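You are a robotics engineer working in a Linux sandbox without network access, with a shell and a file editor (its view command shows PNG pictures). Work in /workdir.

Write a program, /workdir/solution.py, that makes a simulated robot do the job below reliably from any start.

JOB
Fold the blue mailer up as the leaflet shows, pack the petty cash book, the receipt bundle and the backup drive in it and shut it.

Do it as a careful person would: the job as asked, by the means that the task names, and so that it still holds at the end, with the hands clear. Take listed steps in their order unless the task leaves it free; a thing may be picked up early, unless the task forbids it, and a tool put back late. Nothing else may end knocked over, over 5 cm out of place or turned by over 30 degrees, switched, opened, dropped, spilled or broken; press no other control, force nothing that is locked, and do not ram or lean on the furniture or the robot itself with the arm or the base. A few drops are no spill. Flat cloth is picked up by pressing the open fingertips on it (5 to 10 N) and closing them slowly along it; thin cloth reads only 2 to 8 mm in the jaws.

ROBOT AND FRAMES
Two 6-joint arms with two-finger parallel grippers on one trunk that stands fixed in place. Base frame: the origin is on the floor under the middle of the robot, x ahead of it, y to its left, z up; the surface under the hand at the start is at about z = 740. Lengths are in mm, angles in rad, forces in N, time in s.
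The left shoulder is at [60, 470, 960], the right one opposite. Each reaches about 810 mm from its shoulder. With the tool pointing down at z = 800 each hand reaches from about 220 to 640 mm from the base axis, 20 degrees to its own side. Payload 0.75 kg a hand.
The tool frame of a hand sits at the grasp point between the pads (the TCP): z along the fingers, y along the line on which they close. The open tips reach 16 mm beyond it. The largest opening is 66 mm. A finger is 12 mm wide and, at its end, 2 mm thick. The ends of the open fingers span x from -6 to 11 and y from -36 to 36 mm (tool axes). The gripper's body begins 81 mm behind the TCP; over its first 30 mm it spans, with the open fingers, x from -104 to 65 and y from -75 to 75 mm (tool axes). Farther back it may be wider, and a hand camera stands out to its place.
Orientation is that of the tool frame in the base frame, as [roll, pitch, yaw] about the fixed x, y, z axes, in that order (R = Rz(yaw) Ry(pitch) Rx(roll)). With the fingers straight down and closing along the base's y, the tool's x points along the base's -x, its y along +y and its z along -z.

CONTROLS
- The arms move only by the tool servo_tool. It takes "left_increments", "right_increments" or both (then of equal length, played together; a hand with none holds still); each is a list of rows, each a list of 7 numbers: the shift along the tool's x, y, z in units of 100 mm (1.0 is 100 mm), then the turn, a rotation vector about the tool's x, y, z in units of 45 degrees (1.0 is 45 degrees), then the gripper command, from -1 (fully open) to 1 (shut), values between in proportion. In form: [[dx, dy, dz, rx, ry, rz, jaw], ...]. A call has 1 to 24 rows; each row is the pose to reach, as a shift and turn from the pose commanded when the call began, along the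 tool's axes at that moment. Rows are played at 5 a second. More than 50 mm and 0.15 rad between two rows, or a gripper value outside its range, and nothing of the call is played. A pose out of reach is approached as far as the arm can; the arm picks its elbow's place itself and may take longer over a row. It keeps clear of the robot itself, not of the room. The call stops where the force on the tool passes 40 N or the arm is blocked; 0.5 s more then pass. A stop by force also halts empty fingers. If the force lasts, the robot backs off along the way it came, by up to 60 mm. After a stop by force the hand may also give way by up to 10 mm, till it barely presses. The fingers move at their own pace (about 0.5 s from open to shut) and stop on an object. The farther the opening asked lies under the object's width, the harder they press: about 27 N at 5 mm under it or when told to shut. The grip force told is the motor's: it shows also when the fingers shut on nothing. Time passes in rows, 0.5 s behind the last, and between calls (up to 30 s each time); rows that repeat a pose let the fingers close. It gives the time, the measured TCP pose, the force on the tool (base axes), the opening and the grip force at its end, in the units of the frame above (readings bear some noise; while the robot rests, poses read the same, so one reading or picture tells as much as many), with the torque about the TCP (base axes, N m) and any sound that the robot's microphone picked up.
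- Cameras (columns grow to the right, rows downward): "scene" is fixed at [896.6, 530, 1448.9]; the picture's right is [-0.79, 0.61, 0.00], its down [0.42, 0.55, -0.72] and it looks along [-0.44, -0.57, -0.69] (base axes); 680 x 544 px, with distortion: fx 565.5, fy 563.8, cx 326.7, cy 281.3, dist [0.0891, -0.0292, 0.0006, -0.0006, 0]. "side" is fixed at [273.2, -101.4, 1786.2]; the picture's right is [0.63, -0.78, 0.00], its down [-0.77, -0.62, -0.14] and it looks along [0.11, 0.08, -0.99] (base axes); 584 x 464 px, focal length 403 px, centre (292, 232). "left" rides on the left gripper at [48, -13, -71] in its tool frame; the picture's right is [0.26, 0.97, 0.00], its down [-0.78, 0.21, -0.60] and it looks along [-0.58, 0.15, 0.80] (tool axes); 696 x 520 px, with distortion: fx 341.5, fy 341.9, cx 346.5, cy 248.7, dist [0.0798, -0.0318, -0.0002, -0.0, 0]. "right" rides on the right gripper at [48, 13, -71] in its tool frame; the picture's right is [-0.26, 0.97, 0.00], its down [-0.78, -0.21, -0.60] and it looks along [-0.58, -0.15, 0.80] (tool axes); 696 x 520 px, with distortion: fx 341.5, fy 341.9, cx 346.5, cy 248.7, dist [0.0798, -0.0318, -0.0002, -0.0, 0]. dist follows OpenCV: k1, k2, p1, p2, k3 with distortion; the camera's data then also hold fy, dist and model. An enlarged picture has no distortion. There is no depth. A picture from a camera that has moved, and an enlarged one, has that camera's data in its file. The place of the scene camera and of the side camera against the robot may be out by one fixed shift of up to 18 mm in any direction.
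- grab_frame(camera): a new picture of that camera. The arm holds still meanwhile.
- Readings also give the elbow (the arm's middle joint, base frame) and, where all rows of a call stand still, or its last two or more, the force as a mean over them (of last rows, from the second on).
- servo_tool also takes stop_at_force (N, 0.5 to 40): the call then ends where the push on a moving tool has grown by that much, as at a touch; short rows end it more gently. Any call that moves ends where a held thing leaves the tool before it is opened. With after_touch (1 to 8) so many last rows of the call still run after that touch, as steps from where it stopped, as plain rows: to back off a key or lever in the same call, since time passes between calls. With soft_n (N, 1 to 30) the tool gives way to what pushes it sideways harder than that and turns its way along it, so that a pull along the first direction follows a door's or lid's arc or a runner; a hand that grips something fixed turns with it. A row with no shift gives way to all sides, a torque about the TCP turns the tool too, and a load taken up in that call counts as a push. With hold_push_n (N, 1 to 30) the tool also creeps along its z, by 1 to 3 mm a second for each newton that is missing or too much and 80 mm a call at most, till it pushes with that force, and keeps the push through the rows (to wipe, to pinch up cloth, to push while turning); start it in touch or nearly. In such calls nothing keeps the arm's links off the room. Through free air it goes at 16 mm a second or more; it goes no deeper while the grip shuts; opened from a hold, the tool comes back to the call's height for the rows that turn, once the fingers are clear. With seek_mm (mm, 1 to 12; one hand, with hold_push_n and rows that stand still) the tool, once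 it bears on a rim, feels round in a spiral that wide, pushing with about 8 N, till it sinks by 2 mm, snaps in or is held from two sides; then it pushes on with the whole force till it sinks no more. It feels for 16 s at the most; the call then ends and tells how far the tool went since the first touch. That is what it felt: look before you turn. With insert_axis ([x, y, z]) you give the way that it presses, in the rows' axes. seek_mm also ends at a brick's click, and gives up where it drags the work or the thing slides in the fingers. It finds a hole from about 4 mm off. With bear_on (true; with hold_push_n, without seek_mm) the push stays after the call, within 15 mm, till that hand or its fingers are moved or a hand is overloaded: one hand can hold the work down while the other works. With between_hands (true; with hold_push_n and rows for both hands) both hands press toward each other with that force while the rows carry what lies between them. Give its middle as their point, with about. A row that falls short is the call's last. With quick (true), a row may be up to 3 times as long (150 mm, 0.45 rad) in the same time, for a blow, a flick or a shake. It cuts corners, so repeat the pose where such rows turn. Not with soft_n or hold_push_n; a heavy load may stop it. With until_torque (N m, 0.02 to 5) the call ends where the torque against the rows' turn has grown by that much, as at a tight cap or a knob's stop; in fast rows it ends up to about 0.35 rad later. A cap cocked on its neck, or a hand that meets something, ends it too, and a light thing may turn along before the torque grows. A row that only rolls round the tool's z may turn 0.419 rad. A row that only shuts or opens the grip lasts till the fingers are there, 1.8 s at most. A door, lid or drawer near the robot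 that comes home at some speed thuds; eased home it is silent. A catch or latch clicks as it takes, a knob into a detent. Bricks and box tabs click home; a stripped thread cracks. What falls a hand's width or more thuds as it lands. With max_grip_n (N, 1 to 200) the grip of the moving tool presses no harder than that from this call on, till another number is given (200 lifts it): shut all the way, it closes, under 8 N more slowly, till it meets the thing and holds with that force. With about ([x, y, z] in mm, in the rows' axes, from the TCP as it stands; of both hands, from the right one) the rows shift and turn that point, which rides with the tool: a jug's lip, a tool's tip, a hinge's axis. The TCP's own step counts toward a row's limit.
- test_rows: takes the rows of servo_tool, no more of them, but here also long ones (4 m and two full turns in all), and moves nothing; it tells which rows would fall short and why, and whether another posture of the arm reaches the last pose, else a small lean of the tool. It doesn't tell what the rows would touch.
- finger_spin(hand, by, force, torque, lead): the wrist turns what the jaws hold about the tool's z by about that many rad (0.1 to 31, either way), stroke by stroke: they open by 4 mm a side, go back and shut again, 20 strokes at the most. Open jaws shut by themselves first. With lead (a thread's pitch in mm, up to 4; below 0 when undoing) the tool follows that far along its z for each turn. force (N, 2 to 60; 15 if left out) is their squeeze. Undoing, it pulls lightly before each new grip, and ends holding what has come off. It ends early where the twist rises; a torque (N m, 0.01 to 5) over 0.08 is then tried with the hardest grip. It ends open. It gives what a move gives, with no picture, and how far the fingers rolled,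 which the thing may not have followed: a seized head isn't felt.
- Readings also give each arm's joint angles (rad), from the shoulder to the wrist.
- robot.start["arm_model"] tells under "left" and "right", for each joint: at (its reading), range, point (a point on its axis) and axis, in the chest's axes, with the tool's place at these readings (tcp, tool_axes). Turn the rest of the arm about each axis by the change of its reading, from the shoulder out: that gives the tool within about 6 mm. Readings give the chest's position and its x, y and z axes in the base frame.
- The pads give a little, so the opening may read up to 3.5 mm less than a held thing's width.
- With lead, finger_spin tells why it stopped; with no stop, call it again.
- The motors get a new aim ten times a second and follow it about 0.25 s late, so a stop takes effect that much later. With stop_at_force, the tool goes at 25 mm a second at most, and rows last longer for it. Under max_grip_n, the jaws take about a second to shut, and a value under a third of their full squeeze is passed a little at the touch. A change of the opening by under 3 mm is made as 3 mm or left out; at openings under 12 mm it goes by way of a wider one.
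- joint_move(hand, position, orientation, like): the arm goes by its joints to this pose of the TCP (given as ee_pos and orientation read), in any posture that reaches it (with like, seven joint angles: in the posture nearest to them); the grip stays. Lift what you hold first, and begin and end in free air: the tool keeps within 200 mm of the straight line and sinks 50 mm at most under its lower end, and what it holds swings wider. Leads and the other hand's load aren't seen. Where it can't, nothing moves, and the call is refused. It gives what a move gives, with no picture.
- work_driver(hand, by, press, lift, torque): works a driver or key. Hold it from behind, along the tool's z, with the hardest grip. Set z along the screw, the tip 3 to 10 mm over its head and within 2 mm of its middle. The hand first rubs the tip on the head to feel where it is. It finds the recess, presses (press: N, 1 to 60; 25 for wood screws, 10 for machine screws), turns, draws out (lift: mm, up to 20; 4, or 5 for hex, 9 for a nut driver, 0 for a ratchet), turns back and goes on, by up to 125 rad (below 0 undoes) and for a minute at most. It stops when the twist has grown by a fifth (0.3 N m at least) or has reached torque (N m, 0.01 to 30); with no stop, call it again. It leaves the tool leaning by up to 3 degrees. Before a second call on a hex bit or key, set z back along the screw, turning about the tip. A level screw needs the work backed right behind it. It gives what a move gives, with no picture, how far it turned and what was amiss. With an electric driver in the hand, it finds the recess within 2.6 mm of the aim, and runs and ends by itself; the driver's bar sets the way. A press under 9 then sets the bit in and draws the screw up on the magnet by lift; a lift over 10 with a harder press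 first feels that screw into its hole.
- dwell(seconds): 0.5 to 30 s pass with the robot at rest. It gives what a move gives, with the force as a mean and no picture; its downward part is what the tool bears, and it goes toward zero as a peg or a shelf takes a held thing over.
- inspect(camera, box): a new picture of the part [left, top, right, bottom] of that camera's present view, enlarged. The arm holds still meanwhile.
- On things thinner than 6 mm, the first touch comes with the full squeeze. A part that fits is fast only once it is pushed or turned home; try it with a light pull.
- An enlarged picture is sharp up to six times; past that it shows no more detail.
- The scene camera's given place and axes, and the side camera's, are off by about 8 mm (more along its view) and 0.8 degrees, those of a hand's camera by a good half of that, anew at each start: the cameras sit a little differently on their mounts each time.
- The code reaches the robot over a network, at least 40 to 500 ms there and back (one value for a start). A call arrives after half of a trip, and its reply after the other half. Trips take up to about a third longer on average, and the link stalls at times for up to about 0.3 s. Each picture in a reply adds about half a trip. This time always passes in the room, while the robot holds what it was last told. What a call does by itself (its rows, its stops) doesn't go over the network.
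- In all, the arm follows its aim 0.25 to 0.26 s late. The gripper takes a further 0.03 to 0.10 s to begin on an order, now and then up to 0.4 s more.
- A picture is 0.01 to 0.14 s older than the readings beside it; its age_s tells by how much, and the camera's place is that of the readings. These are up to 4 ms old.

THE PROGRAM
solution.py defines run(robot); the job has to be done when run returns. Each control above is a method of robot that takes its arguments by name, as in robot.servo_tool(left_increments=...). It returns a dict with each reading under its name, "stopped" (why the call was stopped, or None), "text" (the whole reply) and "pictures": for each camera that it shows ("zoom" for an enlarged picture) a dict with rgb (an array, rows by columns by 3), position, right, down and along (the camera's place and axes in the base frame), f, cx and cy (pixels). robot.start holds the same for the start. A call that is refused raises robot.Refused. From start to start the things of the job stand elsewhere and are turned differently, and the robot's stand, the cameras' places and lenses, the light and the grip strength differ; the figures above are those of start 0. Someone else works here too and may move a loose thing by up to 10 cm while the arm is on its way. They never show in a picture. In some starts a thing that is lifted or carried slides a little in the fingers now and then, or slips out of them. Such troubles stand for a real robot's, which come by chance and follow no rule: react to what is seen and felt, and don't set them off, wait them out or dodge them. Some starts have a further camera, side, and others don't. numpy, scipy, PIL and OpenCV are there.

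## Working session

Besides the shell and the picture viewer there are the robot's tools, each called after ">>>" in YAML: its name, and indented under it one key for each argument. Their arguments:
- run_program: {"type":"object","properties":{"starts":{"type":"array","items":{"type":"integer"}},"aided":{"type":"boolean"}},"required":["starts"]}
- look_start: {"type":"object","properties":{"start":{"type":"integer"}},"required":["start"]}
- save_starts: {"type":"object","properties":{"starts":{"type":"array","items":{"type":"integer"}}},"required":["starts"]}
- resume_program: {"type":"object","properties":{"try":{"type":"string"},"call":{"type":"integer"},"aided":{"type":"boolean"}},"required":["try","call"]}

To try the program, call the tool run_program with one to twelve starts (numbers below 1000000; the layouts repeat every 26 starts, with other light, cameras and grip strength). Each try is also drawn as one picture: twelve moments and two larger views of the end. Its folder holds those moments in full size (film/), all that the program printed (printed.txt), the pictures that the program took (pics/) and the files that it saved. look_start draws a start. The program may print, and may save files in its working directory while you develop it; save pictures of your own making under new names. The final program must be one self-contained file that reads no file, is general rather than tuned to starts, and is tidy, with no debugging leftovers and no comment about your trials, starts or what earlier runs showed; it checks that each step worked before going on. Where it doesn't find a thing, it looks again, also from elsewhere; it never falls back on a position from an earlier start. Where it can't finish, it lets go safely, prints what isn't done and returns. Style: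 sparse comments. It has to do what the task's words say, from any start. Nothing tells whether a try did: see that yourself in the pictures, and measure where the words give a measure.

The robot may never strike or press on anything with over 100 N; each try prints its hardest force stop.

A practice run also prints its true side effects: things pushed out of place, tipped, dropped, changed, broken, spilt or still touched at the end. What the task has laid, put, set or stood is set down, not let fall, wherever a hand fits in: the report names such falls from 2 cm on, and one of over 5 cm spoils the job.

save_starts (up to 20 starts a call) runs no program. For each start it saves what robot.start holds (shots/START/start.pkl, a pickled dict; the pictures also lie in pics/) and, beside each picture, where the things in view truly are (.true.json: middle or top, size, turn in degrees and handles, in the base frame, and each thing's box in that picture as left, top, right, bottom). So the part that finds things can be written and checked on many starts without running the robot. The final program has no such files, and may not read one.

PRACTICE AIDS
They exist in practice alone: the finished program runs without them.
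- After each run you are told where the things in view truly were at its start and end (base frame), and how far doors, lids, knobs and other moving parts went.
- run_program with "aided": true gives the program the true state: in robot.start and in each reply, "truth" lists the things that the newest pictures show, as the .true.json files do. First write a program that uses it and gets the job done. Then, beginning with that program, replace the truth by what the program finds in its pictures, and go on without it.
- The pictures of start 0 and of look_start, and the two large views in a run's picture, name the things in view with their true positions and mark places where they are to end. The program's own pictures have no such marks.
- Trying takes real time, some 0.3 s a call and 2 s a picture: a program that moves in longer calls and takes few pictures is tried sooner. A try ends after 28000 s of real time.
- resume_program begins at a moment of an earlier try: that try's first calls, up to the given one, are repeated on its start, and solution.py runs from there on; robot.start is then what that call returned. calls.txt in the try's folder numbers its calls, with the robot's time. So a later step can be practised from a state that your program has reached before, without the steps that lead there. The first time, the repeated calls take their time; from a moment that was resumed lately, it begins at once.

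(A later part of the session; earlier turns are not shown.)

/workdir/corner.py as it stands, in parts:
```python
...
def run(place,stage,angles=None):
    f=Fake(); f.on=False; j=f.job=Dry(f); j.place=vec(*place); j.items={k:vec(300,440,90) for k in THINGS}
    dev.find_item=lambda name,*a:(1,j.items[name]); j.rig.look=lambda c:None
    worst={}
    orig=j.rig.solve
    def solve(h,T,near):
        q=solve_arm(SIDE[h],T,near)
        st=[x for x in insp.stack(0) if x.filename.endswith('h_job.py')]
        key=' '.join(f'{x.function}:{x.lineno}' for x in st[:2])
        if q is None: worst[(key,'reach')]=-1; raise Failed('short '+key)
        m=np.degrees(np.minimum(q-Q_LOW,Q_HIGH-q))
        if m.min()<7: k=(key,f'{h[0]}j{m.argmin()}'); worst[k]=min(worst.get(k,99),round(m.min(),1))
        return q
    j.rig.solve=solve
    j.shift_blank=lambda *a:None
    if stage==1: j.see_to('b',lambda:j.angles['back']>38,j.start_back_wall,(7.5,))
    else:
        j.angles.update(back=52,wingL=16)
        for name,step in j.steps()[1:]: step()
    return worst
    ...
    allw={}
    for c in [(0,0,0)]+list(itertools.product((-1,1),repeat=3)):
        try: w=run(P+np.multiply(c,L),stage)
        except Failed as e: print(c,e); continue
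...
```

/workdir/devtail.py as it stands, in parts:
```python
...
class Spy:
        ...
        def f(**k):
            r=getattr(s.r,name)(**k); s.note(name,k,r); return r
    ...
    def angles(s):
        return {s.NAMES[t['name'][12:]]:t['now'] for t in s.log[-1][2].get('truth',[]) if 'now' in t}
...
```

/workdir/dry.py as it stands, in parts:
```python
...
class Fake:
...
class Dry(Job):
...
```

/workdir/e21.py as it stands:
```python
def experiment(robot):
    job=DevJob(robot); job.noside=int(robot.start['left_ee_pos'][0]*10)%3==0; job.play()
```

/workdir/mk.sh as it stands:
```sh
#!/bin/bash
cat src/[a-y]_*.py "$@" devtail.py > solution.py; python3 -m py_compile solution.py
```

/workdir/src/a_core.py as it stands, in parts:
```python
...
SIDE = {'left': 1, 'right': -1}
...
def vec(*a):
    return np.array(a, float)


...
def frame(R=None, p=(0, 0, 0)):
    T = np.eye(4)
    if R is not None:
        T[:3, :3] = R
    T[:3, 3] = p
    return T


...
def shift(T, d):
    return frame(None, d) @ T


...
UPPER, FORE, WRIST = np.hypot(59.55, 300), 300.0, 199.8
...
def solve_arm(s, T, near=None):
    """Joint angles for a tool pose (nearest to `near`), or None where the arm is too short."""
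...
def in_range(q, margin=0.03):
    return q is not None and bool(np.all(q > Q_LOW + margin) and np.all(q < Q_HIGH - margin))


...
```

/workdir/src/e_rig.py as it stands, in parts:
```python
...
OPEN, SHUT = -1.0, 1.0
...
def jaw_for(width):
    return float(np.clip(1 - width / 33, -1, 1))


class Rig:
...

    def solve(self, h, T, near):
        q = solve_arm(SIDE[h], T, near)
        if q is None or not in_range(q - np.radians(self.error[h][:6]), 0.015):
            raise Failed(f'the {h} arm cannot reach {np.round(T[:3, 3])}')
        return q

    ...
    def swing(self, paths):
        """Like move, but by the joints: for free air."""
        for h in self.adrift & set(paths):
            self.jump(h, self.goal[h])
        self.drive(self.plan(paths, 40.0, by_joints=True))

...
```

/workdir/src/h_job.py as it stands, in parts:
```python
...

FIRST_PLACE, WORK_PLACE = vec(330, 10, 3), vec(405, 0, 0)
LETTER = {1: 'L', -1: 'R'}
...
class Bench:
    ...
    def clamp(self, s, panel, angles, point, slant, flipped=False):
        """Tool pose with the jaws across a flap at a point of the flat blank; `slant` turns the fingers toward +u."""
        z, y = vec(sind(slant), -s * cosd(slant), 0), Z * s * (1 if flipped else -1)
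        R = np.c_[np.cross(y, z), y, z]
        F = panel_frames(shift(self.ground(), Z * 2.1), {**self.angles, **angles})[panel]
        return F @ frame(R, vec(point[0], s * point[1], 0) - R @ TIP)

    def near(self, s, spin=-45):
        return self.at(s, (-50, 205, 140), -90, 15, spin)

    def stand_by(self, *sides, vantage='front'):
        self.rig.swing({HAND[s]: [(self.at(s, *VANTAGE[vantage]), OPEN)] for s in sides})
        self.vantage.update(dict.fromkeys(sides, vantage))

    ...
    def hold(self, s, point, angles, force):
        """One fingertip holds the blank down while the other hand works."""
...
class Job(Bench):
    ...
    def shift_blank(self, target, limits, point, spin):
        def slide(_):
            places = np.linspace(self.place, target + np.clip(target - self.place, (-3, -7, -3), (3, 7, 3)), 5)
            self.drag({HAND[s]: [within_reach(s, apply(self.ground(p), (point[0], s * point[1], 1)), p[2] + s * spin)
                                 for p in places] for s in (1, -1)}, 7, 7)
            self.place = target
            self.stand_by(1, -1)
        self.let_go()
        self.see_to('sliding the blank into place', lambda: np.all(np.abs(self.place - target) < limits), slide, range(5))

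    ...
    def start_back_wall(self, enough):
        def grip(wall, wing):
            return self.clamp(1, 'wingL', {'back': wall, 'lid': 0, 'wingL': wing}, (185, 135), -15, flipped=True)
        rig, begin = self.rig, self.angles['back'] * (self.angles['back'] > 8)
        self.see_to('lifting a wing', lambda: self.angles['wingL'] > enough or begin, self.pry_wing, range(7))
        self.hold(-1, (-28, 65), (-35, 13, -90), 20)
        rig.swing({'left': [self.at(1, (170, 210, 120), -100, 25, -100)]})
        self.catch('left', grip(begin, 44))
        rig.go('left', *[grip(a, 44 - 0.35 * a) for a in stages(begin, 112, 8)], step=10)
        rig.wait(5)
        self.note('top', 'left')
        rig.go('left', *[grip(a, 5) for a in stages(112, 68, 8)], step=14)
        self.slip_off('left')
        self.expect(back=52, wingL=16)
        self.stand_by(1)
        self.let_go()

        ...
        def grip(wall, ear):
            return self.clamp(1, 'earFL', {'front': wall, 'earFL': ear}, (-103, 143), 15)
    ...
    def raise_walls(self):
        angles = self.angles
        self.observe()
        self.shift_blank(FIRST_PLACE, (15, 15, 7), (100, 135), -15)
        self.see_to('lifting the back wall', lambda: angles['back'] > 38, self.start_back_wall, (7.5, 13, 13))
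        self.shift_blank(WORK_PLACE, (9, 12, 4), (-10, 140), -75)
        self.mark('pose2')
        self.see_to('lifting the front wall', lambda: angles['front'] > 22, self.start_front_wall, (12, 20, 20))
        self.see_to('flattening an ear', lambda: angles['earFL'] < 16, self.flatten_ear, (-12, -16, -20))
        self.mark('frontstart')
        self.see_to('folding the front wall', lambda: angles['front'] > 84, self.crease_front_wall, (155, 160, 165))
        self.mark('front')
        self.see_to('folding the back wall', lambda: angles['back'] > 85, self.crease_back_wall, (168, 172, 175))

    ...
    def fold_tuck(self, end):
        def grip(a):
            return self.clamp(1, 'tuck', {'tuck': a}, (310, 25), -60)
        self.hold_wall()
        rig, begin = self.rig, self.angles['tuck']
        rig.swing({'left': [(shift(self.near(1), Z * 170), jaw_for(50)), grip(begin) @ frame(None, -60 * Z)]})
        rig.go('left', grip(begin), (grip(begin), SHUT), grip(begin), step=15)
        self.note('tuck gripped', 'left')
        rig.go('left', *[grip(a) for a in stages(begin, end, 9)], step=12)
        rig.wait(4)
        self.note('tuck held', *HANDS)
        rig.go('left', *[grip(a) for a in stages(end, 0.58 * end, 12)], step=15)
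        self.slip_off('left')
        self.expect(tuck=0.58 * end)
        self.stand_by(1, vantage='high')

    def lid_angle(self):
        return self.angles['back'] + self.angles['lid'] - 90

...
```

```bash
cd /workdir; python3 - <<'EOF'
import re
p='src/h_job.py'; s=open(p).read()
s=s.replace("FIRST_PLACE, WORK_PLACE = vec(330, 10, 3)","FIRST_PLACE, WORK_PLACE = vec(323, 10, 3)")
s=s.replace("self.shift_blank(FIRST_PLACE, (15, 15, 7)","self.shift_blank(FIRST_PLACE, (10, 15, 6.5)")
s=s.replace("(185, 135), -15, flipped=True)","(185, 135), -7, flipped=True)")
s=s.replace("{'tuck': a}, (310, 25), -60)","{'tuck': a}, (310, 42), -46)")
open(p,'w').write(s)
p='corner.py'; s=open(p).read()
s=s.replace("f.on=False;","f.on=len(sys.argv)>3;").replace("        try: w=run(","        if len(sys.argv)>3: print('CORNER',c)\n        try: w=run(")
s=s.replace("    j.shift_blank=lambda *a:None\n","    j.shift_blank=lambda *a:None\n    on=f.on; f.on=False; j.stand_by(1,-1); f.on=on\n")
open(p,'w').write(s)
EOF
(python3 corner.py 1 "(12,18,6.5)" on > tmp/c1.txt 2>&1 &) ; time python3 corner.py 2 "(9,12,4)" ; sleep 20; grep -v "^[0-9]* pry:\|j1=[5-8]$" tmp/c1.txt
```

```text
('fold_tuck:667 see_to:148', 'lj5') nominal -104.5 worst -107.2 (-1, 1, 1)
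('fold_tuck:670 see_to:148', 'lj5') nominal -104.5 worst -107.2 (-1, 1, 1)
('slip_off:299 fold_tuck:671', 'lj5') nominal -65.8 worst -90.3 (-1, 1, 1)
('press_on:185 hold:206', 'rj5') nominal None worst 5.3 (-1, -1, -1)
('push_back_wall:393 crease_back_wall:404', 'lj1') nominal None worst 0.4 (1, -1, -1)
('lift_off:191 let_go:211', 'rj5') nominal None worst 6.5 (-1, -1, -1)
('push_back_wall:392 crease_back_wall:404', 'lj1') nominal None worst 3.3 (1, -1, -1)
('crease_ear:440 <lambda>:453', 'lj1') nominal None worst 2.8 (1, -1, -1)
('crease_ear:441 <lambda>:453', 'lj1') nominal None worst 4.5 (1, -1, -1)
('put_in:573 <lambda>:600', 'lj1') nominal None worst 5.9 (1, -1, 1)
('crease_ear:440 <lambda>:453', 'rj1') nominal None worst 2.8 (1, 1, 1)
('crease_ear:441 <lambda>:453', 'rj1') nominal None worst 4.5 (1, 1, 1)
CORNER (0, 0, 0)
80 start_back_wall:317 see_to:148 l.d405-TABLE=12 l.d405-innerL=6
88 start_back_wall:320 see_to:148 l.d405-TABLE=11 l.d405-innerL=6
CORNER (-1, -1, -1)
47 press_on:184 hold:206 r.rail-BEAM=-12
49 press_on:185 hold:206 r.rail-BEAM=-12
50 press_on:186 hold:206 r.rail-BEAM=-12
66 catch:287 start_back_wall:316 l.j5=7
80 start_back_wall:317 see_to:148 l.d405-TABLE=12 l.d405-innerL=6
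88 start_back_wall:320 see_to:148 l.d405-TABLE=11 l.d405-innerL=6
100 lift_off:190 let_go:211 r.rail-BEAM=-12
102 lift_off:191 let_go:211 r.rail-BEAM=-12
CORNER (-1, -1, 1)
79 start_back_wall:317 see_to:148 l.d405-TABLE=12 l.d405-innerL=6
88 start_back_wall:320 see_to:148 l.d405-TABLE=11 l.d405-innerL=6
96 stand_by:79 start_back_wall:323 l.fA-BEAM=-1
CORNER (-1, 1, -1)
48 press_on:184 hold:206 r.rail-BEAM=-12
50 press_on:185 hold:206 r.rail-BEAM=-12
51 press_on:186 hold:206 r.rail-BEAM=-12
80 start_back_wall:317 see_to:148 l.d405-TABLE=12 l.d405-innerL=6
89 start_back_wall:320 see_to:148 l.d405-TABLE=11 l.d405-innerL=6
100 lift_off:190 let_go:211 r.rail-BEAM=-12
102 lift_off:191 let_go:211 r.rail-BEAM=-12
CORNER (-1, 1, 1)
80 start_back_wall:317 see_to:148 l.d405-TABLE=12 l.d405-innerL=6
89 start_back_wall:320 see_to:148 l.d405-TABLE=11 l.d405-innerL=6
CORNER (1, -1, -1)
Trouble with lifting a wing: short pry:267 pry_wing:305
Trouble with lifting a wing: short pry:267 pry_wing:305
Trouble with lifting a wing: short pry:267 pry_wing:305
Trouble with lifting a wing: short pry:267 pry_wing:305
Trouble with lifting a wing: short pry:267 pry_wing:305
Trouble with lifting a wing: short pry:267 pry_wing:305
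Trouble with lifting a wing: short pry:267 pry_wing:305
Trouble with b: lifting a wing did not succeed
(1, -1, -1) b did not succeed
CORNER (1, -1, 1)
14 press_on:185 hold:206 r.j1=9
15 press_on:186 hold:206 r.j1=9
40 lift_off:190 let_go:211 r.j1=9
80 start_back_wall:317 see_to:148 l.d405-TABLE=12 l.d405-innerL=6
89 start_back_wall:320 see_to:148 l.d405-TABLE=11 l.d405-innerL=6
CORNER (1, 1, -1)
67 catch:287 start_back_wall:316 l.j5=7
80 start_back_wall:317 see_to:148 l.d405-TABLE=12 l.d405-innerL=6
89 start_back_wall:320 see_to:148 l.d405-TABLE=11 l.d405-innerL=6
CORNER (1, 1, 1)
12 press_on:184 hold:206 r.j1=1
14 press_on:185 hold:206 r.j1=0
15 press_on:186 hold:206 r.j1=0
40 lift_off:190 let_go:211 r.j1=0
42 lift_off:191 let_go:211 r.j1=1
81 start_back_wall:317 see_to:148 l.d405-TABLE=12 l.d405-innerL=6
89 start_back_wall:320 see_to:148 l.d405-TABLE=11 l.d405-innerL=6
('pry:270 pry_wing:305', 'lj1') nominal None worst 6.8 (-1, -1, -1)
('pry:274 pry_wing:305', 'lj1') nominal None worst 6.6 (-1, -1, -1)
('pry:277 pry_wing:305', 'lj1') nominal None worst 6.8 (-1, -1, -1)
('catch:287 start_back_wall:316', 'lj5') nominal None worst 6.7 (-1, -1, -1)
('press_on:185 hold:206', 'rj1') nominal None worst -0.1 (1, 1, 1)
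('lift_off:191 let_go:211', 'rj1') nominal None worst 0.3 (1, 1, 1)
('hold:204 pry_wing:304', 'rj1') nominal None worst 6.1 (1, 1, 1)
('press_on:184 hold:206', 'rj1') nominal None worst 1.3 (1, 1, 1)
real	0m15.710s
user	0m15.467s
sys	0m0.132s
```

```bash
cd /workdir; python3 - <<'EOF'
from dry import *
f=Fake(); j=Dry(f)
for place in [(405,0,0),(413,-8,-2),(397,8,2)]:
  j.place=vec(*place)
  for slant,v in ((-60,25),(-60,50),(-60,65),(-54,25),(-54,50),(-66,60)):
    out=[]
    for back,lid in ((90,0),(90,-6)):
      j.angles.update(back=back,lid=lid)
      T=j.clamp(1,'tuck',{'tuck':0},(310,v),slant)@frame(None,-60*Z)
      w=T[:3,3]-WRIST*T[:3,2]-vec(60,470,960); out.append(round(np.linalg.norm(w)))
    j.angles.update(back=90,lid=0); q=None; qs=[]
    for a in range(0,116,5):
        q=solve_arm(1,j.clamp(1,'tuck',{'tuck':a},(310,v),slant),q); qs.append(np.degrees(q))
    qs=np.array(qs); print(place,slant,v,out,'j4min',qs[:,4].min().round(),'j3',qs[:,3].min().round(),qs[:,3].max().round(),'j5',qs[:,5].min().round(),qs[:,5].max().round())
EOF
```

```text
(405, 0, 0) -60 25 [580, 610] j4min 17.0 j3 -24.0 155.0 j5 -69.0 56.0
(405, 0, 0) -60 50 [567, 598] j4min 15.0 j3 -25.0 157.0 j5 -72.0 59.0
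(405, 0, 0) -60 65 [560, 591] j4min 13.0 j3 -25.0 158.0 j5 -73.0 61.0
(405, 0, 0) -54 25 [560, 591] j4min 8.0 j3 -30.0 163.0 j5 -76.0 64.0
(405, 0, 0) -54 50 [548, 579] j4min 6.0 j3 -31.0 165.0 j5 -79.0 69.0
(405, 0, 0) -66 60 [581, 613] j4min 23.0 j3 -19.0 149.0 j5 -69.0 54.0
(413, -8, -2) -60 25 [595, 627] j4min 15.0 j3 -24.0 158.0 j5 -70.0 58.0
(413, -8, -2) -60 50 [583, 615] j4min 13.0 j3 -25.0 160.0 j5 -73.0 61.0
(413, -8, -2) -60 65 [576, 608] j4min 11.0 j3 -25.0 161.0 j5 -75.0 63.0
(413, -8, -2) -54 25 [576, 607] j4min 6.0 j3 -30.0 166.0 j5 -78.0 67.0
(413, -8, -2) -54 50 [564, 596] j4min 4.0 j3 -31.0 168.0 j5 -82.0 72.0
(413, -8, -2) -66 60 [596, 629] j4min 21.0 j3 -19.0 153.0 j5 -70.0 56.0
(397, 8, 2) -60 25 [565, 594] j4min 19.0 j3 -23.0 152.0 j5 -68.0 54.0
(397, 8, 2) -60 50 [551, 582] j4min 17.0 j3 -24.0 154.0 j5 -71.0 57.0
(397, 8, 2) -60 65 [544, 574] j4min 16.0 j3 -25.0 155.0 j5 -72.0 59.0
(397, 8, 2) -54 25 [544, 574] j4min 11.0 j3 -30.0 160.0 j5 -74.0 62.0
(397, 8, 2) -54 50 [531, 562] j4min 8.0 j3 -31.0 162.0 j5 -77.0 66.0
(397, 8, 2) -66 60 [566, 596] j4min 25.0 j3 -19.0 146.0 j5 -68.0 53.0
```

```bash
cd /workdir; python3 - <<'EOF'
p='src/h_job.py'; s=open(p).read()
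s=s.replace("vec(323, 10, 3)","vec(325, 10, 3)")
s=s.replace("self.shift_blank(FIRST_PLACE, (10, 15, 6.5)","self.shift_blank(FIRST_PLACE, (11, 18, 7.5)")
s=s.replace("self.shift_blank(WORK_PLACE, (9, 12, 4)","self.shift_blank(WORK_PLACE, (11, 15, 5)")
s=s.replace("lambda: np.all(np.abs(self.place - target) < limits), slide, range(5))","lambda: np.linalg.norm((self.place - target) / limits) < 1, slide, range(5))")
s=s.replace("""        def grip(wall, wing):
            return self.clamp(1, 'wingL', {'back': wall, 'lid': 0, 'wingL': wing}, (185, 135), -7, flipped=True)
""","""        def grip(wall, wing):
            return self.clamp(1, 'wingL', {'back': wall, 'lid': 0, 'wingL': wing}, (185, 135), slant, flipped=True)
""")
s=s.replace("""        self.hold(-1, (-28, 65), (-35, 13, -90), 20)
""","""        self.hold(-1, (-28, 65), (-35, 13, -90), 20)
        for slant in (-15, -11, -7, -3):
            if rig.reaches('left', shift(grip(begin, 44), vec(12, 45, 70))):
                break
""")
s=s.replace("""            return self.clamp(1, 'tuck', {'tuck': a}, (310, 42), -46)
""","""            return self.clamp(1, 'tuck', {'lid': self.angles['lid'] - min(self.lid_angle(), 0), 'tuck': a}, (310, 50), -60)
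""")
s=s.replace("rig.swing({'left': [(shift(self.near(1), Z * 170), jaw_for(50)), grip(begin)","rig.swing({'left': [(shift(self.near(1), Z * 170), OPEN), grip(begin)")
open(p,'w').write(s)
p='src/e_rig.py'; s=open(p).read()
s=s.replace("""    def solve(self, h, T, near):
""","""    def reaches(self, h, T):
        q = solve_arm(SIDE[h], T)
        return q is not None and in_range(q - np.radians(self.error[h][:6]), 0.04)

    def solve(self, h, T, near):
""")
open(p,'w').write(s)
p='corner.py'; s=open(p).read()
s=s.replace("for c in [(0,0,0)]+list(itertools.product((-1,1),repeat=3)):","for c in [(0,0,0)]+list(itertools.product((-.6,.6),repeat=3))+[tuple(k*e) for e in np.eye(3,dtype=int).tolist() for e in [np.array(e)] for k in(1,-1)]:")
open(p,'w').write(s)
EOF
(python3 corner.py 1 "(13,20,7.5)" on > tmp/c1.txt 2>&1 &) ; time python3 corner.py 2 "(11,15,5)" ; sleep 25; grep -v "^[0-9]* pry:\|j1=[5-8]$" tmp/c1.txt | sed 's/np.int64//g' | cut -c1-150; python3 dry.py 15 9
```

```text
('push_back_wall:396 crease_back_wall:407', 'lj1') nominal None worst 2.5 (np.int64(0), np.int64(0), np.int64(-1))
('push_back_wall:395 crease_back_wall:407', 'lj1') nominal None worst 4.9 (np.int64(0), np.int64(0), np.int64(-1))
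('crease_ear:443 <lambda>:456', 'lj1') nominal None worst 4.6 (np.int64(0), np.int64(0), np.int64(-1))
('crease_ear:444 <lambda>:456', 'lj1') nominal None worst 6.0 (np.int64(0), np.int64(0), np.int64(-1))
('crease_ear:443 <lambda>:456', 'rj1') nominal None worst 4.6 (np.int64(0), np.int64(0), np.int64(1))
('crease_ear:444 <lambda>:456', 'rj1') nominal None worst 6.0 (np.int64(0), np.int64(0), np.int64(1))
('put_in:576 <lambda>:603', 'lj1') nominal None worst 6.9 (np.int64(0), np.int64(-1), np.int64(0))
CORNER (0, 0, 0)
67 catch:287 start_back_wall:319 l.j5=5
68 catch:288 start_back_wall:319 l.j5=8
71 catch:290 start_back_wall:319 l.j5=8
72 catch:291 start_back_wall:319 l.j5=8
73 catch:292 start_back_wall:319 l.j5=8
CORNER (-0.6, -0.6, -0.6)
48 press_on:184 hold:206 r.rail-BEAM=-3
49 press_on:185 hold:206 r.rail-BEAM=-3
51 press_on:186 hold:206 r.rail-BEAM=-3
67 catch:287 start_back_wall:319 l.j5=2
68 catch:288 start_back_wall:319 l.j5=5
71 catch:290 start_back_wall:319 l.j5=5
72 catch:291 start_back_wall:319 l.j5=5
72 catch:292 start_back_wall:319 l.j5=5
97 lift_off:190 let_go:211 r.rail-BEAM=-3
99 lift_off:191 let_go:211 r.rail-BEAM=-3
CORNER (-0.6, -0.6, 0.6)
66 catch:287 start_back_wall:319 l.j5=7
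CORNER (-0.6, 0.6, -0.6)
48 press_on:184 hold:206 r.rail-BEAM=-3
50 press_on:185 hold:206 r.rail-BEAM=-3
51 press_on:186 hold:206 r.rail-BEAM=-3
67 catch:287 start_back_wall:319 l.j5=4
68 catch:288 start_back_wall:319 l.j5=7
71 catch:290 start_back_wall:319 l.j5=8
72 catch:291 start_back_wall:319 l.j5=8
73 catch:292 start_back_wall:319 l.j5=8
97 lift_off:190 let_go:211 r.rail-BEAM=-3
99 lift_off:191 let_go:211 r.rail-BEAM=-3
CORNER (-0.6, 0.6, 0.6)
CORNER (0.6, -0.6, -0.6)
66 catch:287 start_back_wall:319 l.j5=3
68 catch:288 start_back_wall:319 l.j5=6
70 catch:290 start_back_wall:319 l.j5=6
71 catch:291 start_back_wall:319 l.j5=6
72 catch:292 start_back_wall:319 l.j5=6
CORNER (0.6, -0.6, 0.6)
67 catch:287 start_back_wall:319 l.j5=5
68 catch:288 start_back_wall:319 l.j5=9
CORNER (0.6, 0.6, -0.6)
67 catch:287 start_back_wall:319 l.j5=2
69 catch:288 start_back_wall:319 l.j5=5
71 catch:290 start_back_wall:319 l.j5=6
72 catch:291 start_back_wall:319 l.j5=6
73 catch:292 start_back_wall:319 l.j5=6
CORNER (0.6, 0.6, 0.6)
67 catch:287 start_back_wall:319 l.j5=7
CORNER ((1), (0), (0))
67 catch:287 start_back_wall:319 l.j5=3
68 catch:288 start_back_wall:319 l.j5=6
71 catch:290 start_back_wall:319 l.j5=7
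72 catch:291 start_back_wall:319 l.j5=7
73 catch:292 start_back_wall:319 l.j5=7
CORNER ((-1), (0), (0))
47 press_on:184 hold:206 r.rail-BEAM=-3
49 press_on:185 hold:206 r.rail-BEAM=-3
50 press_on:186 hold:206 r.rail-BEAM=-3
66 catch:287 start_back_wall:319 l.j5=6
97 lift_off:190 let_go:211 r.rail-BEAM=-3
99 lift_off:191 let_go:211 r.rail-BEAM=-3
CORNER ((0), (1), (0))
13 press_on:185 hold:206 r.j1=9
15 press_on:186 hold:206 r.j1=9
40 lift_off:190 let_go:211 r.j1=9
67 catch:287 start_back_wall:319 l.j5=7
CORNER ((0), (-1), (0))
67 catch:287 start_back_wall:319 l.j5=3
68 catch:288 start_back_wall:319 l.j5=6
71 catch:290 start_back_wall:319 l.j5=6
72 catch:291 start_back_wall:319 l.j5=6
72 catch:292 start_back_wall:319 l.j5=6
CORNER ((0), (0), (1))
67 catch:287 start_back_wall:319 l.j5=9
CORNER ((0), (0), (-1))
48 press_on:184 hold:206 r.rail-BEAM=0
49 press_on:185 hold:206 r.rail-BEAM=0
51 press_on:186 hold:206 r.rail-BEAM=0
67 catch:287 start_back_wall:319 l.j5=3
68 catch:288 start_back_wall:319 l.j5=6
71 catch:290 start_back_wall:319 l.j5=6
72 catch:291 start_back_wall:319 l.j5=6
72 catch:292 start_back_wall:319 l.j5=6
100 lift_off:190 let_go:211 r.rail-BEAM=0
102 lift_off:191 let_go:211 r.rail-BEAM=0
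('catch:287 start_back_wall:319', 'lj5') nominal 4.8 worst 1.9 (-0.6, -0.6, -0.6)
('catch:288 start_back_wall:319', 'lj5') nominal 6.5 worst 3.5 (-0.6, -0.6, -0.6)
('catch:290 start_back_wall:319', 'lj5') nominal None worst 5.2 (-0.6, -0.6, -0.6)
('catch:291 start_back_wall:319', 'lj5') nominal None worst 5.2 (-0.6, -0.6, -0.6)
('start_back_wall:320 see_to:148', 'lj5') nominal None worst 5.2 (-0.6, -0.6, -0.6)
('pry:268 pry_wing:305', 'lj1') nominal None worst 5.8 (0.6, -0.6, -0.6)
('pry:270 pry_wing:305', 'lj1') nominal None worst 4.6 (0.6, -0.6, -0.6)
('pry:274 pry_wing:305', 'lj1') nominal None worst 4.4 (0.6, -0.6, -0.6)
('pry:277 pry_wing:305', 'lj1') nominal None worst 4.6 (0.6, -0.6, -0.6)
('press_on:184 hold:206', 'rj1') nominal None worst 6.0 (0.6, 0.6, 0.6)
('press_on:185 hold:206', 'rj1') nominal None worst 4.7 (0.6, 0.6, 0.6)
('lift_off:191 let_go:211', 'rj1') nominal None worst 5.1 (0.6, 0.6, 0.6)
== 9 shutting the lid 772 316
815 shut_lid:702 see_to:148 l.cam-tuck=7
819 shut_lid:702 see_to:148 l.rail-tuck=-5
time 846.5000000000006 344
real	0m26.162s
user	0m25.810s
sys	0m0.215s
```

```bash
cd /workdir; ./mk.sh devjob.py e21.py; python3 -m pyflakes solution.py 2>&1 | head
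```

```text
python3.13: No module named pyflakes
```

>>> run_program:
  starts: [11,12,14,16,18,19,26,29,34,39,41,43]
  aided: true

```text
start 11: the program ran to its end; ended at 1114 s after 695 calls; force stops 3, the hardest at 41 N; side effects: none; picture: runs/050_start11/film.png
truly, at the start (base frame, mm): blue mailer middle [298.0, -14.0, 741.0], turned -79.0 degrees; petty cash book middle [631.0, -244.0, 748.0], turned -77.0 degrees; blue mailer inside top [302.0, -13.0, 743.0], turned -79.0 degrees; receipt bundle middle [498.0, -290.0, 748.0], turned 160.0 degrees; backup drive middle [634.0, 226.0, 748.0], turned -5.0 degrees; blue mailer right inner wall middle [339.0, -228.0, 741.0], turned to 0.0 degrees (shut 90.0, open 0.0); blue mailer right wall top middle [332.0, -191.0, 741.0], turned to 0.0 degrees (shut 90.0, open 0.0); blue mailer right outer wall middle [325.0, -154.0, 741.0], turned to 0.0 degrees (shut 90.0, open 0.0); blue mailer right back ear middle [422.0, -128.0, 741.0], turned to 0.0 degrees (shut 90.0, open 0.0); blue mailer left back ear middle [371.0, 137.0, 741.0], turned to 0.0 degrees (shut 90.0, open 0.0); blue mailer right front ear middle [226.0, -165.0, 741.0], turned to -0.0 degrees (shut 90.0, open 0.0); blue mailer left outer wall middle [272.0, 127.0, 741.0], turned to 0.0 degrees (shut 90.0, open 0.0); blue mailer left wall top middle [265.0, 164.0, 741.0], turned to 0.0 degrees (shut 90.0, open 0.0); blue mailer back wall middle [398.0, 5.0, 741.0], turned to -0.0 degrees (shut 90.0, open 0.0); blue mailer left inner wall middle [258.0, 201.0, 741.0], turned to 0.0 degrees (shut 90.0, open 0.0); blue mailer left lid wing middle [474.0, 145.0, 741.0], turned to 0.0 degrees (shut 90.0, open 0.0)
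truly, at the end (base frame, mm): blue mailer middle [402.0, 1.0, 741.0], turned -85.0 degrees; petty cash book middle [443.0, -468.0, 748.0], turned -62.0 degrees; blue mailer inside top [406.0, 1.0, 743.0], turned -85.0 degrees; receipt bundle middle [294.0, -472.0, 748.0], turned 154.0 degrees; backup drive middle [443.0, 459.0, 748.0], turned 12.0 degrees; blue mailer left lid wing middle [455.0, 129.0, 877.0], turned to -1.9 degrees (shut 90.0, open 0.0); blue mailer right lid wing middle [476.0, -116.0, 876.0], turned to 1.3 degrees (shut 90.0, open 0.0); blue mailer left wall top middle [388.0, 150.0, 799.0], turned to 51.9 degrees (shut 90.0, open 0.0); blue mailer left inner wall middle [392.0, 117.0, 810.0], turned to 63.0 degrees (shut 90.0, open 0.0); blue mailer right wall top middle [412.0, -104.0, 811.0], turned to 87.7 degrees (shut 90.0, open 0.0); blue mailer left outer wall middle [390.0, 130.0, 769.0], turned to 51.6 degrees (shut 90.0, open 0.0); blue mailer right front ear middle [375.0, -107.0, 775.0], turned to 89.6 degrees (shut 90.0, open 0.0); blue mailer left front ear middle [356.0, 103.0, 775.0], turned to 87.7 degrees (shut 90.0, open 0.0); blue mailer right outer wall middle [412.0, -107.0, 776.0], turned to 89.6 degrees (shut 90.0, open 0.0); blue mailer right inner wall middle [411.0, -100.0, 777.0], turned to 91.7 degrees (shut 90.0, open 0.0); blue mailer left back ear middle [428.0, 110.0, 774.0], turned to 87.9 degrees (shut 90.0, open 0.0)
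truly, parts that move: blue mailer right inner wall turns from 90 (shut) to 0 (open) degrees: 0 at the start, 0 to 113.1 on the way, 91.7 at the end; blue mailer right wall top turns from 90 (shut) to 0 (open) degrees: 0 at the start, 0 to 98.6 on the way, 87.7 at the end; blue mailer right outer wall turns from 90 (shut) to 0 (open) degrees: 0 at the start, 0 to 90.3 on the way, 89.6 at the end; blue mailer right back ear turns from 90 (shut) to 0 (open) degrees: 0 at the start, -27.8 to 147.9 on the way, 89.6 at the end; blue mailer left back ear turns from 90 (shut) to 0 (open) degrees: 0 at the start, -22.1 to 148.4 on the way, 87.9 at the end; blue mailer right front ear turns from 90 (shut) to 0 (open) degrees: -0 at the start, -61.6 to 143.7 on the way, 89.6 at the end; blue mailer left outer wall turns from 90 (shut) to 0 (open) degrees: 0 at the start, -0.9 to 90.4 on the way, 51.6 at the end; blue mailer left wall top turns from 90 (shut) to 0 (open) degrees: 0 at the start, -0.9 to 96.8 on the way, 51.9 at the end
Trouble with rolling a side wall in: stopped in row 3 (left hand): the force on the tool passed its limit at 40 N (the readings are from after the stop); the commanded pose is now the measured one
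Trouble with rolling a side wall in: stopped in row 7 (left hand): the force on the tool passed its limit at 41 N (the readings are from after the stop); the commanded pose is now the measured one
Trouble with rolling a side wall in: stopped in row 4 (left hand): the force on the tool passed its limit at 40 N (the readings are from after the stop); the commanded pose is now the measured one
FAIL rolling the left side in t=1089 Failed rolling a side wall in did not succeed <lambda>:1737 fold_side:1535 see_to:1827 see_to:1160

start 12: the program ran to its end; ended at 1083 s after 705 calls; force stops 3, the hardest at 50 N; side effects: none; picture: runs/050_start12/film.png
truly, at the start (base frame, mm): blue mailer middle [281.0, 16.0, 741.0], turned -103.0 degrees; petty cash book middle [638.0, -227.0, 748.0], turned -79.0 degrees; blue mailer inside top [284.0, 15.0, 743.0], turned -103.0 degrees; receipt bundle middle [415.0, -321.0, 748.0], turned -132.0 degrees; backup drive middle [665.0, 239.0, 748.0], turned -63.0 degrees; blue mailer right back ear middle [347.0, -139.0, 741.0], turned to 0.0 degrees (shut 90.0, open 0.0); blue mailer left outer wall middle [313.0, 155.0, 741.0], turned to 0.0 degrees (shut 90.0, open 0.0); blue mailer right outer wall middle [248.0, -124.0, 741.0], turned to 0.0 degrees (shut 90.0, open 0.0); blue mailer front wall middle [182.0, 39.0, 741.0], turned to 0.0 degrees (shut 90.0, open 0.0); blue mailer right wall top middle [239.0, -160.0, 741.0], turned to 0.0 degrees (shut 90.0, open 0.0); blue mailer right inner wall middle [231.0, -197.0, 741.0], turned to 0.0 degrees (shut 90.0, open 0.0); blue mailer back wall middle [379.0, -8.0, 741.0], turned to -0.0 degrees (shut 90.0, open 0.0); blue mailer left front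 ear middle [214.0, 170.0, 741.0], turned to -0.0 degrees (shut 90.0, open 0.0); blue mailer left wall top middle [322.0, 192.0, 741.0], turned to 0.0 degrees (shut 90.0, open 0.0); blue mailer right lid wing middle [449.0, -150.0, 741.0], turned to 0.0 degrees (shut 90.0, open 0.0); blue mailer left back ear middle [409.0, 124.0, 741.0], turned to 0.0 degrees (shut 90.0, open 0.0)
truly, at the end (base frame, mm): blue mailer middle [423.0, 4.0, 741.0], turned -86.0 degrees; petty cash book middle [440.0, -457.0, 748.0], turned -102.0 degrees; blue mailer inside top [427.0, 5.0, 743.0], turned -86.0 degrees; receipt bundle middle [292.0, -458.0, 748.0], turned -178.0 degrees; backup drive middle [430.0, 476.0, 748.0], turned -41.0 degrees; blue mailer right lid wing middle [493.0, -114.0, 876.0], turned to 4.9 degrees (shut 90.0, open 0.0); blue mailer left lid wing middle [478.0, 132.0, 877.0], turned to -1.5 degrees (shut 90.0, open 0.0); blue mailer left wall top middle [412.0, 154.0, 799.0], turned to 54.0 degrees (shut 90.0, open 0.0); blue mailer left inner wall middle [414.0, 125.0, 820.0], turned to 42.6 degrees (shut 90.0, open 0.0); blue mailer right wall top middle [430.0, -101.0, 811.0], turned to 84.2 degrees (shut 90.0, open 0.0); blue mailer left outer wall middle [413.0, 134.0, 769.0], turned to 51.3 degrees (shut 90.0, open 0.0); blue mailer right front ear middle [393.0, -103.0, 775.0], turned to 89.6 degrees (shut 90.0, open 0.0); blue mailer right outer wall middle [430.0, -104.0, 776.0], turned to 89.6 degrees (shut 90.0, open 0.0); blue mailer left front ear middle [378.0, 108.0, 775.0], turned to 86.4 degrees (shut 90.0, open 0.0); blue mailer right inner wall middle [430.0, -97.0, 777.0], turned to 95.1 degrees (shut 90.0, open 0.0); blue mailer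 right back ear middle [466.0, -98.0, 774.0], turned to 89.6 degrees (shut 90.0, open 0.0)
truly, parts that move: blue mailer right back ear turns from 90 (shut) to 0 (open) degrees: 0 at the start, -27.3 to 147.7 on the way, 89.6 at the end; blue mailer left outer wall turns from 90 (shut) to 0 (open) degrees: 0 at the start, -0.2 to 90.4 on the way, 51.3 at the end; blue mailer right outer wall turns from 90 (shut) to 0 (open) degrees: 0 at the start, 0 to 90.3 on the way, 89.6 at the end; blue mailer front wall turns from 90 (shut) to 0 (open) degrees: 0 at the start, 0 to 152.7 on the way, 89 at the end; blue mailer right wall top turns from 90 (shut) to 0 (open) degrees: 0 at the start, 0 to 90.5 on the way, 84.2 at the end; blue mailer right inner wall turns from 90 (shut) to 0 (open) degrees: 0 at the start, 0 to 111.6 on the way, 95.1 at the end; blue mailer back wall turns from 90 (shut) to 0 (open) degrees: -0 at the start, -0 to 147.3 on the way, 90.8 at the end; blue mailer left front ear turns from 90 (shut) to 0 (open) degrees: -0 at the start, -50.1 to 141.5 on the way, 86.4 at the end
Trouble with rolling a side wall in: stopped in row 8 (left hand): the force on the tool passed its limit at 50 N (the readings are from after the stop); the commanded pose is now the measured one
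Trouble with rolling a side wall in: stopped in row 4 (left hand): the force on the tool passed its limit at 40 N (the readings are from after the stop); the commanded pose is now the measured one
Trouble with rolling a side wall in: stopped in row 4 (left hand): the force on the tool passed its limit at 40 N (the readings are from after the stop); the commanded pose is now the measured one
FAIL rolling the left side in t=1062 Failed rolling a side wall in did not succeed <lambda>:1737 fold_side:1535 see_to:1827 see_to:1160

start 14: the program ran to its end; ended at 596 s after 400 calls; force stops 0; side effects: none; picture: runs/050_start14/film.png
truly, at the start (base frame, mm): blue mailer middle [278.0, -8.0, 741.0], turned -72.0 degrees; petty cash book middle [569.0, -243.0, 748.0], turned 73.0 degrees; blue mailer inside top [282.0, -7.0, 743.0], turned -72.0 degrees; receipt bundle middle [438.0, -347.0, 748.0], turned -8.0 degrees; backup drive middle [656.0, 234.0, 748.0], turned -32.0 degrees; blue mailer left back ear middle [332.0, 151.0, 741.0], turned to 0.0 degrees (shut 90.0, open 0.0); blue mailer back wall middle [374.0, 23.0, 741.0], turned to -0.0 degrees (shut 90.0, open 0.0); blue mailer left outer wall middle [234.0, 128.0, 741.0], turned to 0.0 degrees (shut 90.0, open 0.0); blue mailer left lid wing middle [432.0, 170.0, 741.0], turned to 0.0 degrees (shut 90.0, open 0.0); blue mailer left wall top middle [223.0, 164.0, 741.0], turned to 0.0 degrees (shut 90.0, open 0.0); blue mailer lid middle [469.0, 53.0, 741.0], turned to 0.0 degrees (shut 90.0, open 0.0); blue mailer right inner wall middle [345.0, -216.0, 741.0], turned to 0.0 degrees (shut 90.0, open 0.0); blue mailer left inner wall middle [211.0, 199.0, 741.0], turned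 to 0.0 degrees (shut 90.0, open 0.0); blue mailer right wall top middle [334.0, -181.0, 741.0], turned to 0.0 degrees (shut 90.0, open 0.0); blue mailer front wall middle [182.0, -39.0, 741.0], turned to 0.0 degrees (shut 90.0, open 0.0); blue mailer right back ear middle [414.0, -106.0, 741.0], turned to 0.0 degrees (shut 90.0, open 0.0)
truly, at the end (base frame, mm): blue mailer middle [373.0, -18.0, 741.0], turned -86.0 degrees; petty cash book middle [438.0, -471.0, 748.0], turned 50.0 degrees; blue mailer inside top [377.0, -18.0, 743.0], turned -86.0 degrees; receipt bundle middle [288.0, -475.0, 748.0], turned -23.0 degrees; backup drive middle [433.0, 463.0, 748.0], turned -13.0 degrees; blue mailer right lid wing middle [461.0, -135.0, 876.0], turned to 0.0 degrees (shut 90.0, open 0.0); blue mailer left lid wing middle [437.0, 109.0, 877.0], turned to 18.1 degrees (shut 90.0, open 0.0); blue mailer right inner wall middle [388.0, -235.0, 742.0], turned to -0.0 degrees (shut 90.0, open 0.0); blue mailer left inner wall middle [358.0, 200.0, 742.0], turned to 0.0 degrees (shut 90.0, open 0.0); blue mailer right front ear middle [303.0, -155.0, 774.0], turned to -24.0 degrees (shut 90.0, open 0.0); blue mailer left front ear middle [286.0, 110.0, 774.0], turned to -19.9 degrees (shut 90.0, open 0.0); blue mailer right wall top middle [385.0, -198.0, 742.0], turned to 1.1 degrees (shut 90.0, open 0.0); blue mailer left wall top middle [360.0, 163.0, 742.0], turned to 0.8 degrees (shut 90.0, open 0.0); blue mailer right outer wall middle [383.0, -161.0, 742.0], turned to 0.0 degrees (shut 90.0, open 0.0); blue mailer right back ear middle [458.0, -147.0, 774.0], turned to -12.3 degrees (shut 90.0, open 0.0); blue mailer left back ear middle [439.0, 122.0, 774.0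], turned to -9.5 degrees (shut 90.0, open 0.0)
truly, parts that move: blue mailer left back ear turns from 90 (shut) to 0 (open) degrees: 0 at the start, -21.1 to 11.6 on the way, -9.5 at the end; blue mailer back wall turns from 90 (shut) to 0 (open) degrees: -0 at the start, -0 to 147.2 on the way, 83.6 at the end; blue mailer left outer wall turns from 90 (shut) to 0 (open) degrees: 0 at the start, -1.2 to 0.2 on the way, 0 at the end; blue mailer left lid wing turns from 90 (shut) to 0 (open) degrees: 0 at the start, 0 to 42.8 on the way, 18.1 at the end; blue mailer left wall top turns from 90 (shut) to 0 (open) degrees: 0 at the start, 0 to 1.2 on the way, 0.8 at the end; blue mailer lid turns from 90 (shut) to 0 (open) degrees: 0 at the start, -0.6 to 1.6 on the way, 0.9 at the end; blue mailer right inner wall turns from 90 (shut) to 0 (open) degrees: 0 at the start, 0 to 0 on the way, -0 at the end; blue mailer left inner wall turns from 90 (shut) to 0 (open) degrees: 0 at the start, 0 to 0 on the way, 0 at the end
Trouble with folding an ear: a pose was out of reach
Trouble with folding an ear: a pose was out of reach
Trouble with folding an ear: a pose was out of reach
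FAIL folding the ears in t=585 Failed folding an ear did not succeed fold_ears:1461 see_to:1827 see_to:1160

start 16: the program ran to its end; ended at 860 s after 600 calls; force stops 0; side effects: none; picture: runs/050_start16/film.png
truly, at the start (base frame, mm): blue mailer middle [310.0, -78.0, 741.0], turned -74.0 degrees; petty cash book middle [659.0, -300.0, 748.0], turned 110.0 degrees; blue mailer inside top [313.0, -77.0, 743.0], turned -74.0 degrees; receipt bundle middle [484.0, -442.0, 748.0], turned -7.0 degrees; backup drive middle [675.0, 164.0, 748.0], turned 21.0 degrees; blue mailer right inner wall middle [368.0, -288.0, 741.0], turned to 0.0 degrees (shut 90.0, open 0.0); blue mailer right wall top middle [358.0, -252.0, 741.0], turned to 0.0 degrees (shut 90.0, open 0.0); blue mailer right outer wall middle [348.0, -216.0, 741.0], turned to 0.0 degrees (shut 90.0, open 0.0); blue mailer left outer wall middle [271.0, 60.0, 741.0], turned to 0.0 degrees (shut 90.0, open 0.0); blue mailer left wall top middle [261.0, 96.0, 741.0], turned to 0.0 degrees (shut 90.0, open 0.0); blue mailer left back ear middle [370.0, 79.0, 741.0], turned to 0.0 degrees (shut 90.0, open 0.0); blue mailer left inner wall middle [251.0, 132.0, 741.0], turned to 0.0 degrees (shut 90.0, open 0.0); blue mailer right front ear middle [250.0, -235.0, 741.0], turned to -0.0 degrees (shut 90.0, open 0.0); blue mailer left front ear middle [177.0, 25.0, 741.0], turned to -0.0 degrees (shut 90.0, open 0.0); blue mailer right back ear middle [442.0, -181.0, 741.0], turned to 0.0 degrees (shut 90.0, open 0.0); blue mailer back wall middle [407.0, -51.0, 741.0], turned to -0.0 degrees (shut 90.0, open 0.0)
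truly, at the end (base frame, mm): blue mailer middle [340.0, 127.0, 741.0], turned -147.0 degrees; petty cash book middle [443.0, -473.0, 748.0], turned 103.0 degrees; blue mailer inside top [343.0, 124.0, 743.0], turned -147.0 degrees; receipt bundle middle [297.0, -479.0, 748.0], turned -27.0 degrees; backup drive middle [439.0, 415.0, 748.0], turned 33.0 degrees; blue mailer left lid wing middle [476.0, 141.0, 877.0], turned to 16.8 degrees (shut 90.0, open 0.0); blue mailer tuck flap middle [379.0, 67.0, 971.0], turned to 0.5 degrees (shut 90.0, open 0.0); blue mailer lid middle [378.0, 69.0, 875.0], turned to -0.6 degrees (shut 90.0, open 0.0); blue mailer left back ear middle [451.0, 154.0, 775.0], turned to 85.4 degrees (shut 90.0, open 0.0); blue mailer left front ear middle [412.0, 218.0, 776.0], turned to 81.8 degrees (shut 90.0, open 0.0); blue mailer left wall top middle [493.0, 225.0, 742.0], turned to 0.5 degrees (shut 90.0, open 0.0); blue mailer left inner wall middle [524.0, 245.0, 742.0], turned to 0.0 degrees (shut 90.0, open 0.0); blue mailer left outer wall middle [461.0, 204.0, 742.0], turned to 0.1 degrees (shut 90.0, open 0.0); blue mailer back wall middle [377.0, 71.0, 776.0], turned to 89.0 degrees (shut 90.0, open 0.0); blue mailer right lid wing middle [274.0, 3.0, 877.0], turned to 1.4 degrees (shut 90.0, open 0.0); blue mailer front wall middle [304.0, 184.0, 776.0], turned to 88.1 degrees (shut 90.0, open 0.0)
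truly, parts that move: blue mailer right inner wall turns from 90 (shut) to 0 (open) degrees: 0 at the start, 0 to 112.3 on the way, 88 at the end; blue mailer right wall top turns from 90 (shut) to 0 (open) degrees: 0 at the start, 0 to 98.5 on the way, 91.5 at the end; blue mailer right outer wall turns from 90 (shut) to 0 (open) degrees: 0 at the start, 0 to 90.3 on the way, 89.6 at the end; blue mailer left outer wall turns from 90 (shut) to 0 (open) degrees: 0 at the start, -0.2 to 2.5 on the way, 0.1 at the end; blue mailer left wall top turns from 90 (shut) to 0 (open) degrees: 0 at the start, 0 to 1.2 on the way, 0.5 at the end; blue mailer left back ear turns from 90 (shut) to 0 (open) degrees: 0 at the start, -16.8 to 147 on the way, 85.4 at the end; blue mailer left inner wall turns from 90 (shut) to 0 (open) degrees: 0 at the start, -0.1 to 0.1 on the way, 0 at the end; blue mailer right front ear turns from 90 (shut) to 0 (open) degrees: -0 at the start, -58.4 to 144.8 on the way, 89.6 at the end
Trouble with flattening a wing: the left arm cannot reach [499. 142. 910.]
Trouble with rolling a side wall in: flattening a wing did not succeed
Trouble with flattening a wing: the left arm cannot reach [493. 146. 911.]
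Trouble with flattening a wing: the left arm cannot reach [496. 144. 911.]
Trouble with rolling a side wall in: flattening a wing did not succeed
Trouble with flattening a wing: the left arm cannot reach [522. 181. 967.]
FAIL rolling the left side in t=850 TimeoutError too many troubles act:1821 attempt:1529 see_to:1827 see_to:1154 act:1824

start 18: the program ran to its end; ended at 1289 s after 667 calls; force stops 0; side effects: none; picture: runs/050_start18/film.png
truly, at the start (base frame, mm): blue mailer middle [313.0, 89.0, 741.0], turned -81.0 degrees; petty cash book middle [623.0, -174.0, 748.0], turned 85.0 degrees; blue mailer inside top [317.0, 89.0, 743.0], turned -81.0 degrees; receipt bundle middle [483.0, -248.0, 748.0], turned -100.0 degrees; backup drive middle [651.0, 291.0, 748.0], turned 111.0 degrees; blue mailer right inner wall middle [346.0, -127.0, 741.0], turned to 0.0 degrees (shut 90.0, open 0.0); blue mailer right wall top middle [340.0, -90.0, 741.0], turned to 0.0 degrees (shut 90.0, open 0.0); blue mailer right outer wall middle [335.0, -53.0, 741.0], turned to 0.0 degrees (shut 90.0, open 0.0); blue mailer right front ear middle [235.0, -60.0, 741.0], turned to -0.0 degrees (shut 90.0, open 0.0); blue mailer back wall middle [413.0, 104.0, 741.0], turned to -0.0 degrees (shut 90.0, open 0.0); blue mailer left outer wall middle [291.0, 230.0, 741.0], turned to 0.0 degrees (shut 90.0, open 0.0); blue mailer left back ear middle [390.0, 237.0, 741.0], turned to 0.0 degrees (shut 90.0, open 0.0); blue mailer right back ear middle [432.0, -29.0, 741.0], turned to 0.0 degrees (shut 90.0, open 0.0); blue mailer front wall middle [213.0, 73.0, 741.0], turned to 0.0 degrees (shut 90.0, open 0.0); blue mailer left wall top middle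 [285.0, 267.0, 741.0], turned to 0.0 degrees (shut 90.0, open 0.0); blue mailer left front ear middle [193.0, 207.0, 741.0], turned to -0.0 degrees (shut 90.0, open 0.0)
truly, at the end (base frame, mm): blue mailer middle [409.0, 1.0, 741.0], turned -82.0 degrees; petty cash book middle [400.0, -13.0, 751.0], turned -172.0 degrees; blue mailer inside top [413.0, 1.0, 743.0], turned -82.0 degrees; receipt bundle middle [403.0, -13.0, 766.0], turned 8.0 degrees; backup drive middle [397.0, 4.0, 781.0], turned 9.0 degrees; blue mailer right wall top middle [425.0, -103.0, 810.0], turned to 94.5 degrees (shut 90.0, open 0.0); blue mailer left wall top middle [394.0, 105.0, 810.0], turned to 93.7 degrees (shut 90.0, open 0.0); blue mailer right front ear middle [388.0, -109.0, 775.0], turned to 89.6 degrees (shut 90.0, open 0.0); blue mailer left front ear middle [358.0, 99.0, 775.0], turned to 89.6 degrees (shut 90.0, open 0.0); blue mailer right lid wing middle [424.0, -95.0, 782.0], turned to 90.0 degrees (shut 90.0, open 0.0); blue mailer right outer wall middle [425.0, -107.0, 776.0], turned to 89.6 degrees (shut 90.0, open 0.0); blue mailer left lid wing middle [396.0, 95.0, 782.0], turned to 93.4 degrees (shut 90.0, open 0.0); blue mailer right inner wall middle [424.0, -100.0, 776.0], turned to 84.9 degrees (shut 90.0, open 0.0); blue mailer left outer wall middle [394.0, 108.0, 776.0], turned to 89.6 degrees (shut 90.0, open 0.0); blue mailer left inner wall middle [395.0, 101.0, 776.0], turned to 85.7 degrees (shut 90.0, open 0.0); blue mailer right back ear middle [460.0, -98.0, 774.0], turned to 89.6 degrees (shut 90.0, open 0.0)
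truly, parts that move: blue mailer right inner wall turns from 90 (shut) to 0 (open) degrees: 0 at the start, 0 to 112.1 on the way, 84.9 at the end; blue mailer right wall top turns from 90 (shut) to 0 (open) degrees: 0 at the start, 0 to 96 on the way, 94.5 at the end; blue mailer right outer wall turns from 90 (shut) to 0 (open) degrees: 0 at the start, 0 to 90.3 on the way, 89.6 at the end; blue mailer right front ear turns from 90 (shut) to 0 (open) degrees: -0 at the start, -54.1 to 145.1 on the way, 89.6 at the end; blue mailer back wall turns from 90 (shut) to 0 (open) degrees: -0 at the start, -0 to 145.2 on the way, 90.7 at the end; blue mailer left outer wall turns from 90 (shut) to 0 (open) degrees: 0 at the start, -0.4 to 90.3 on the way, 89.6 at the end; blue mailer left back ear turns from 90 (shut) to 0 (open) degrees: 0 at the start, -16.4 to 146.7 on the way, 89.6 at the end; blue mailer right back ear turns from 90 (shut) to 0 (open) degrees: 0 at the start, -21.3 to 146.9 on the way, 89.6 at the end
DONE t=1289 helped 0

start 19: the program ran to its end; ended at 625 s after 451 calls; force stops 2, the hardest at 51 N; side effects: none; picture: runs/050_start19/film.png
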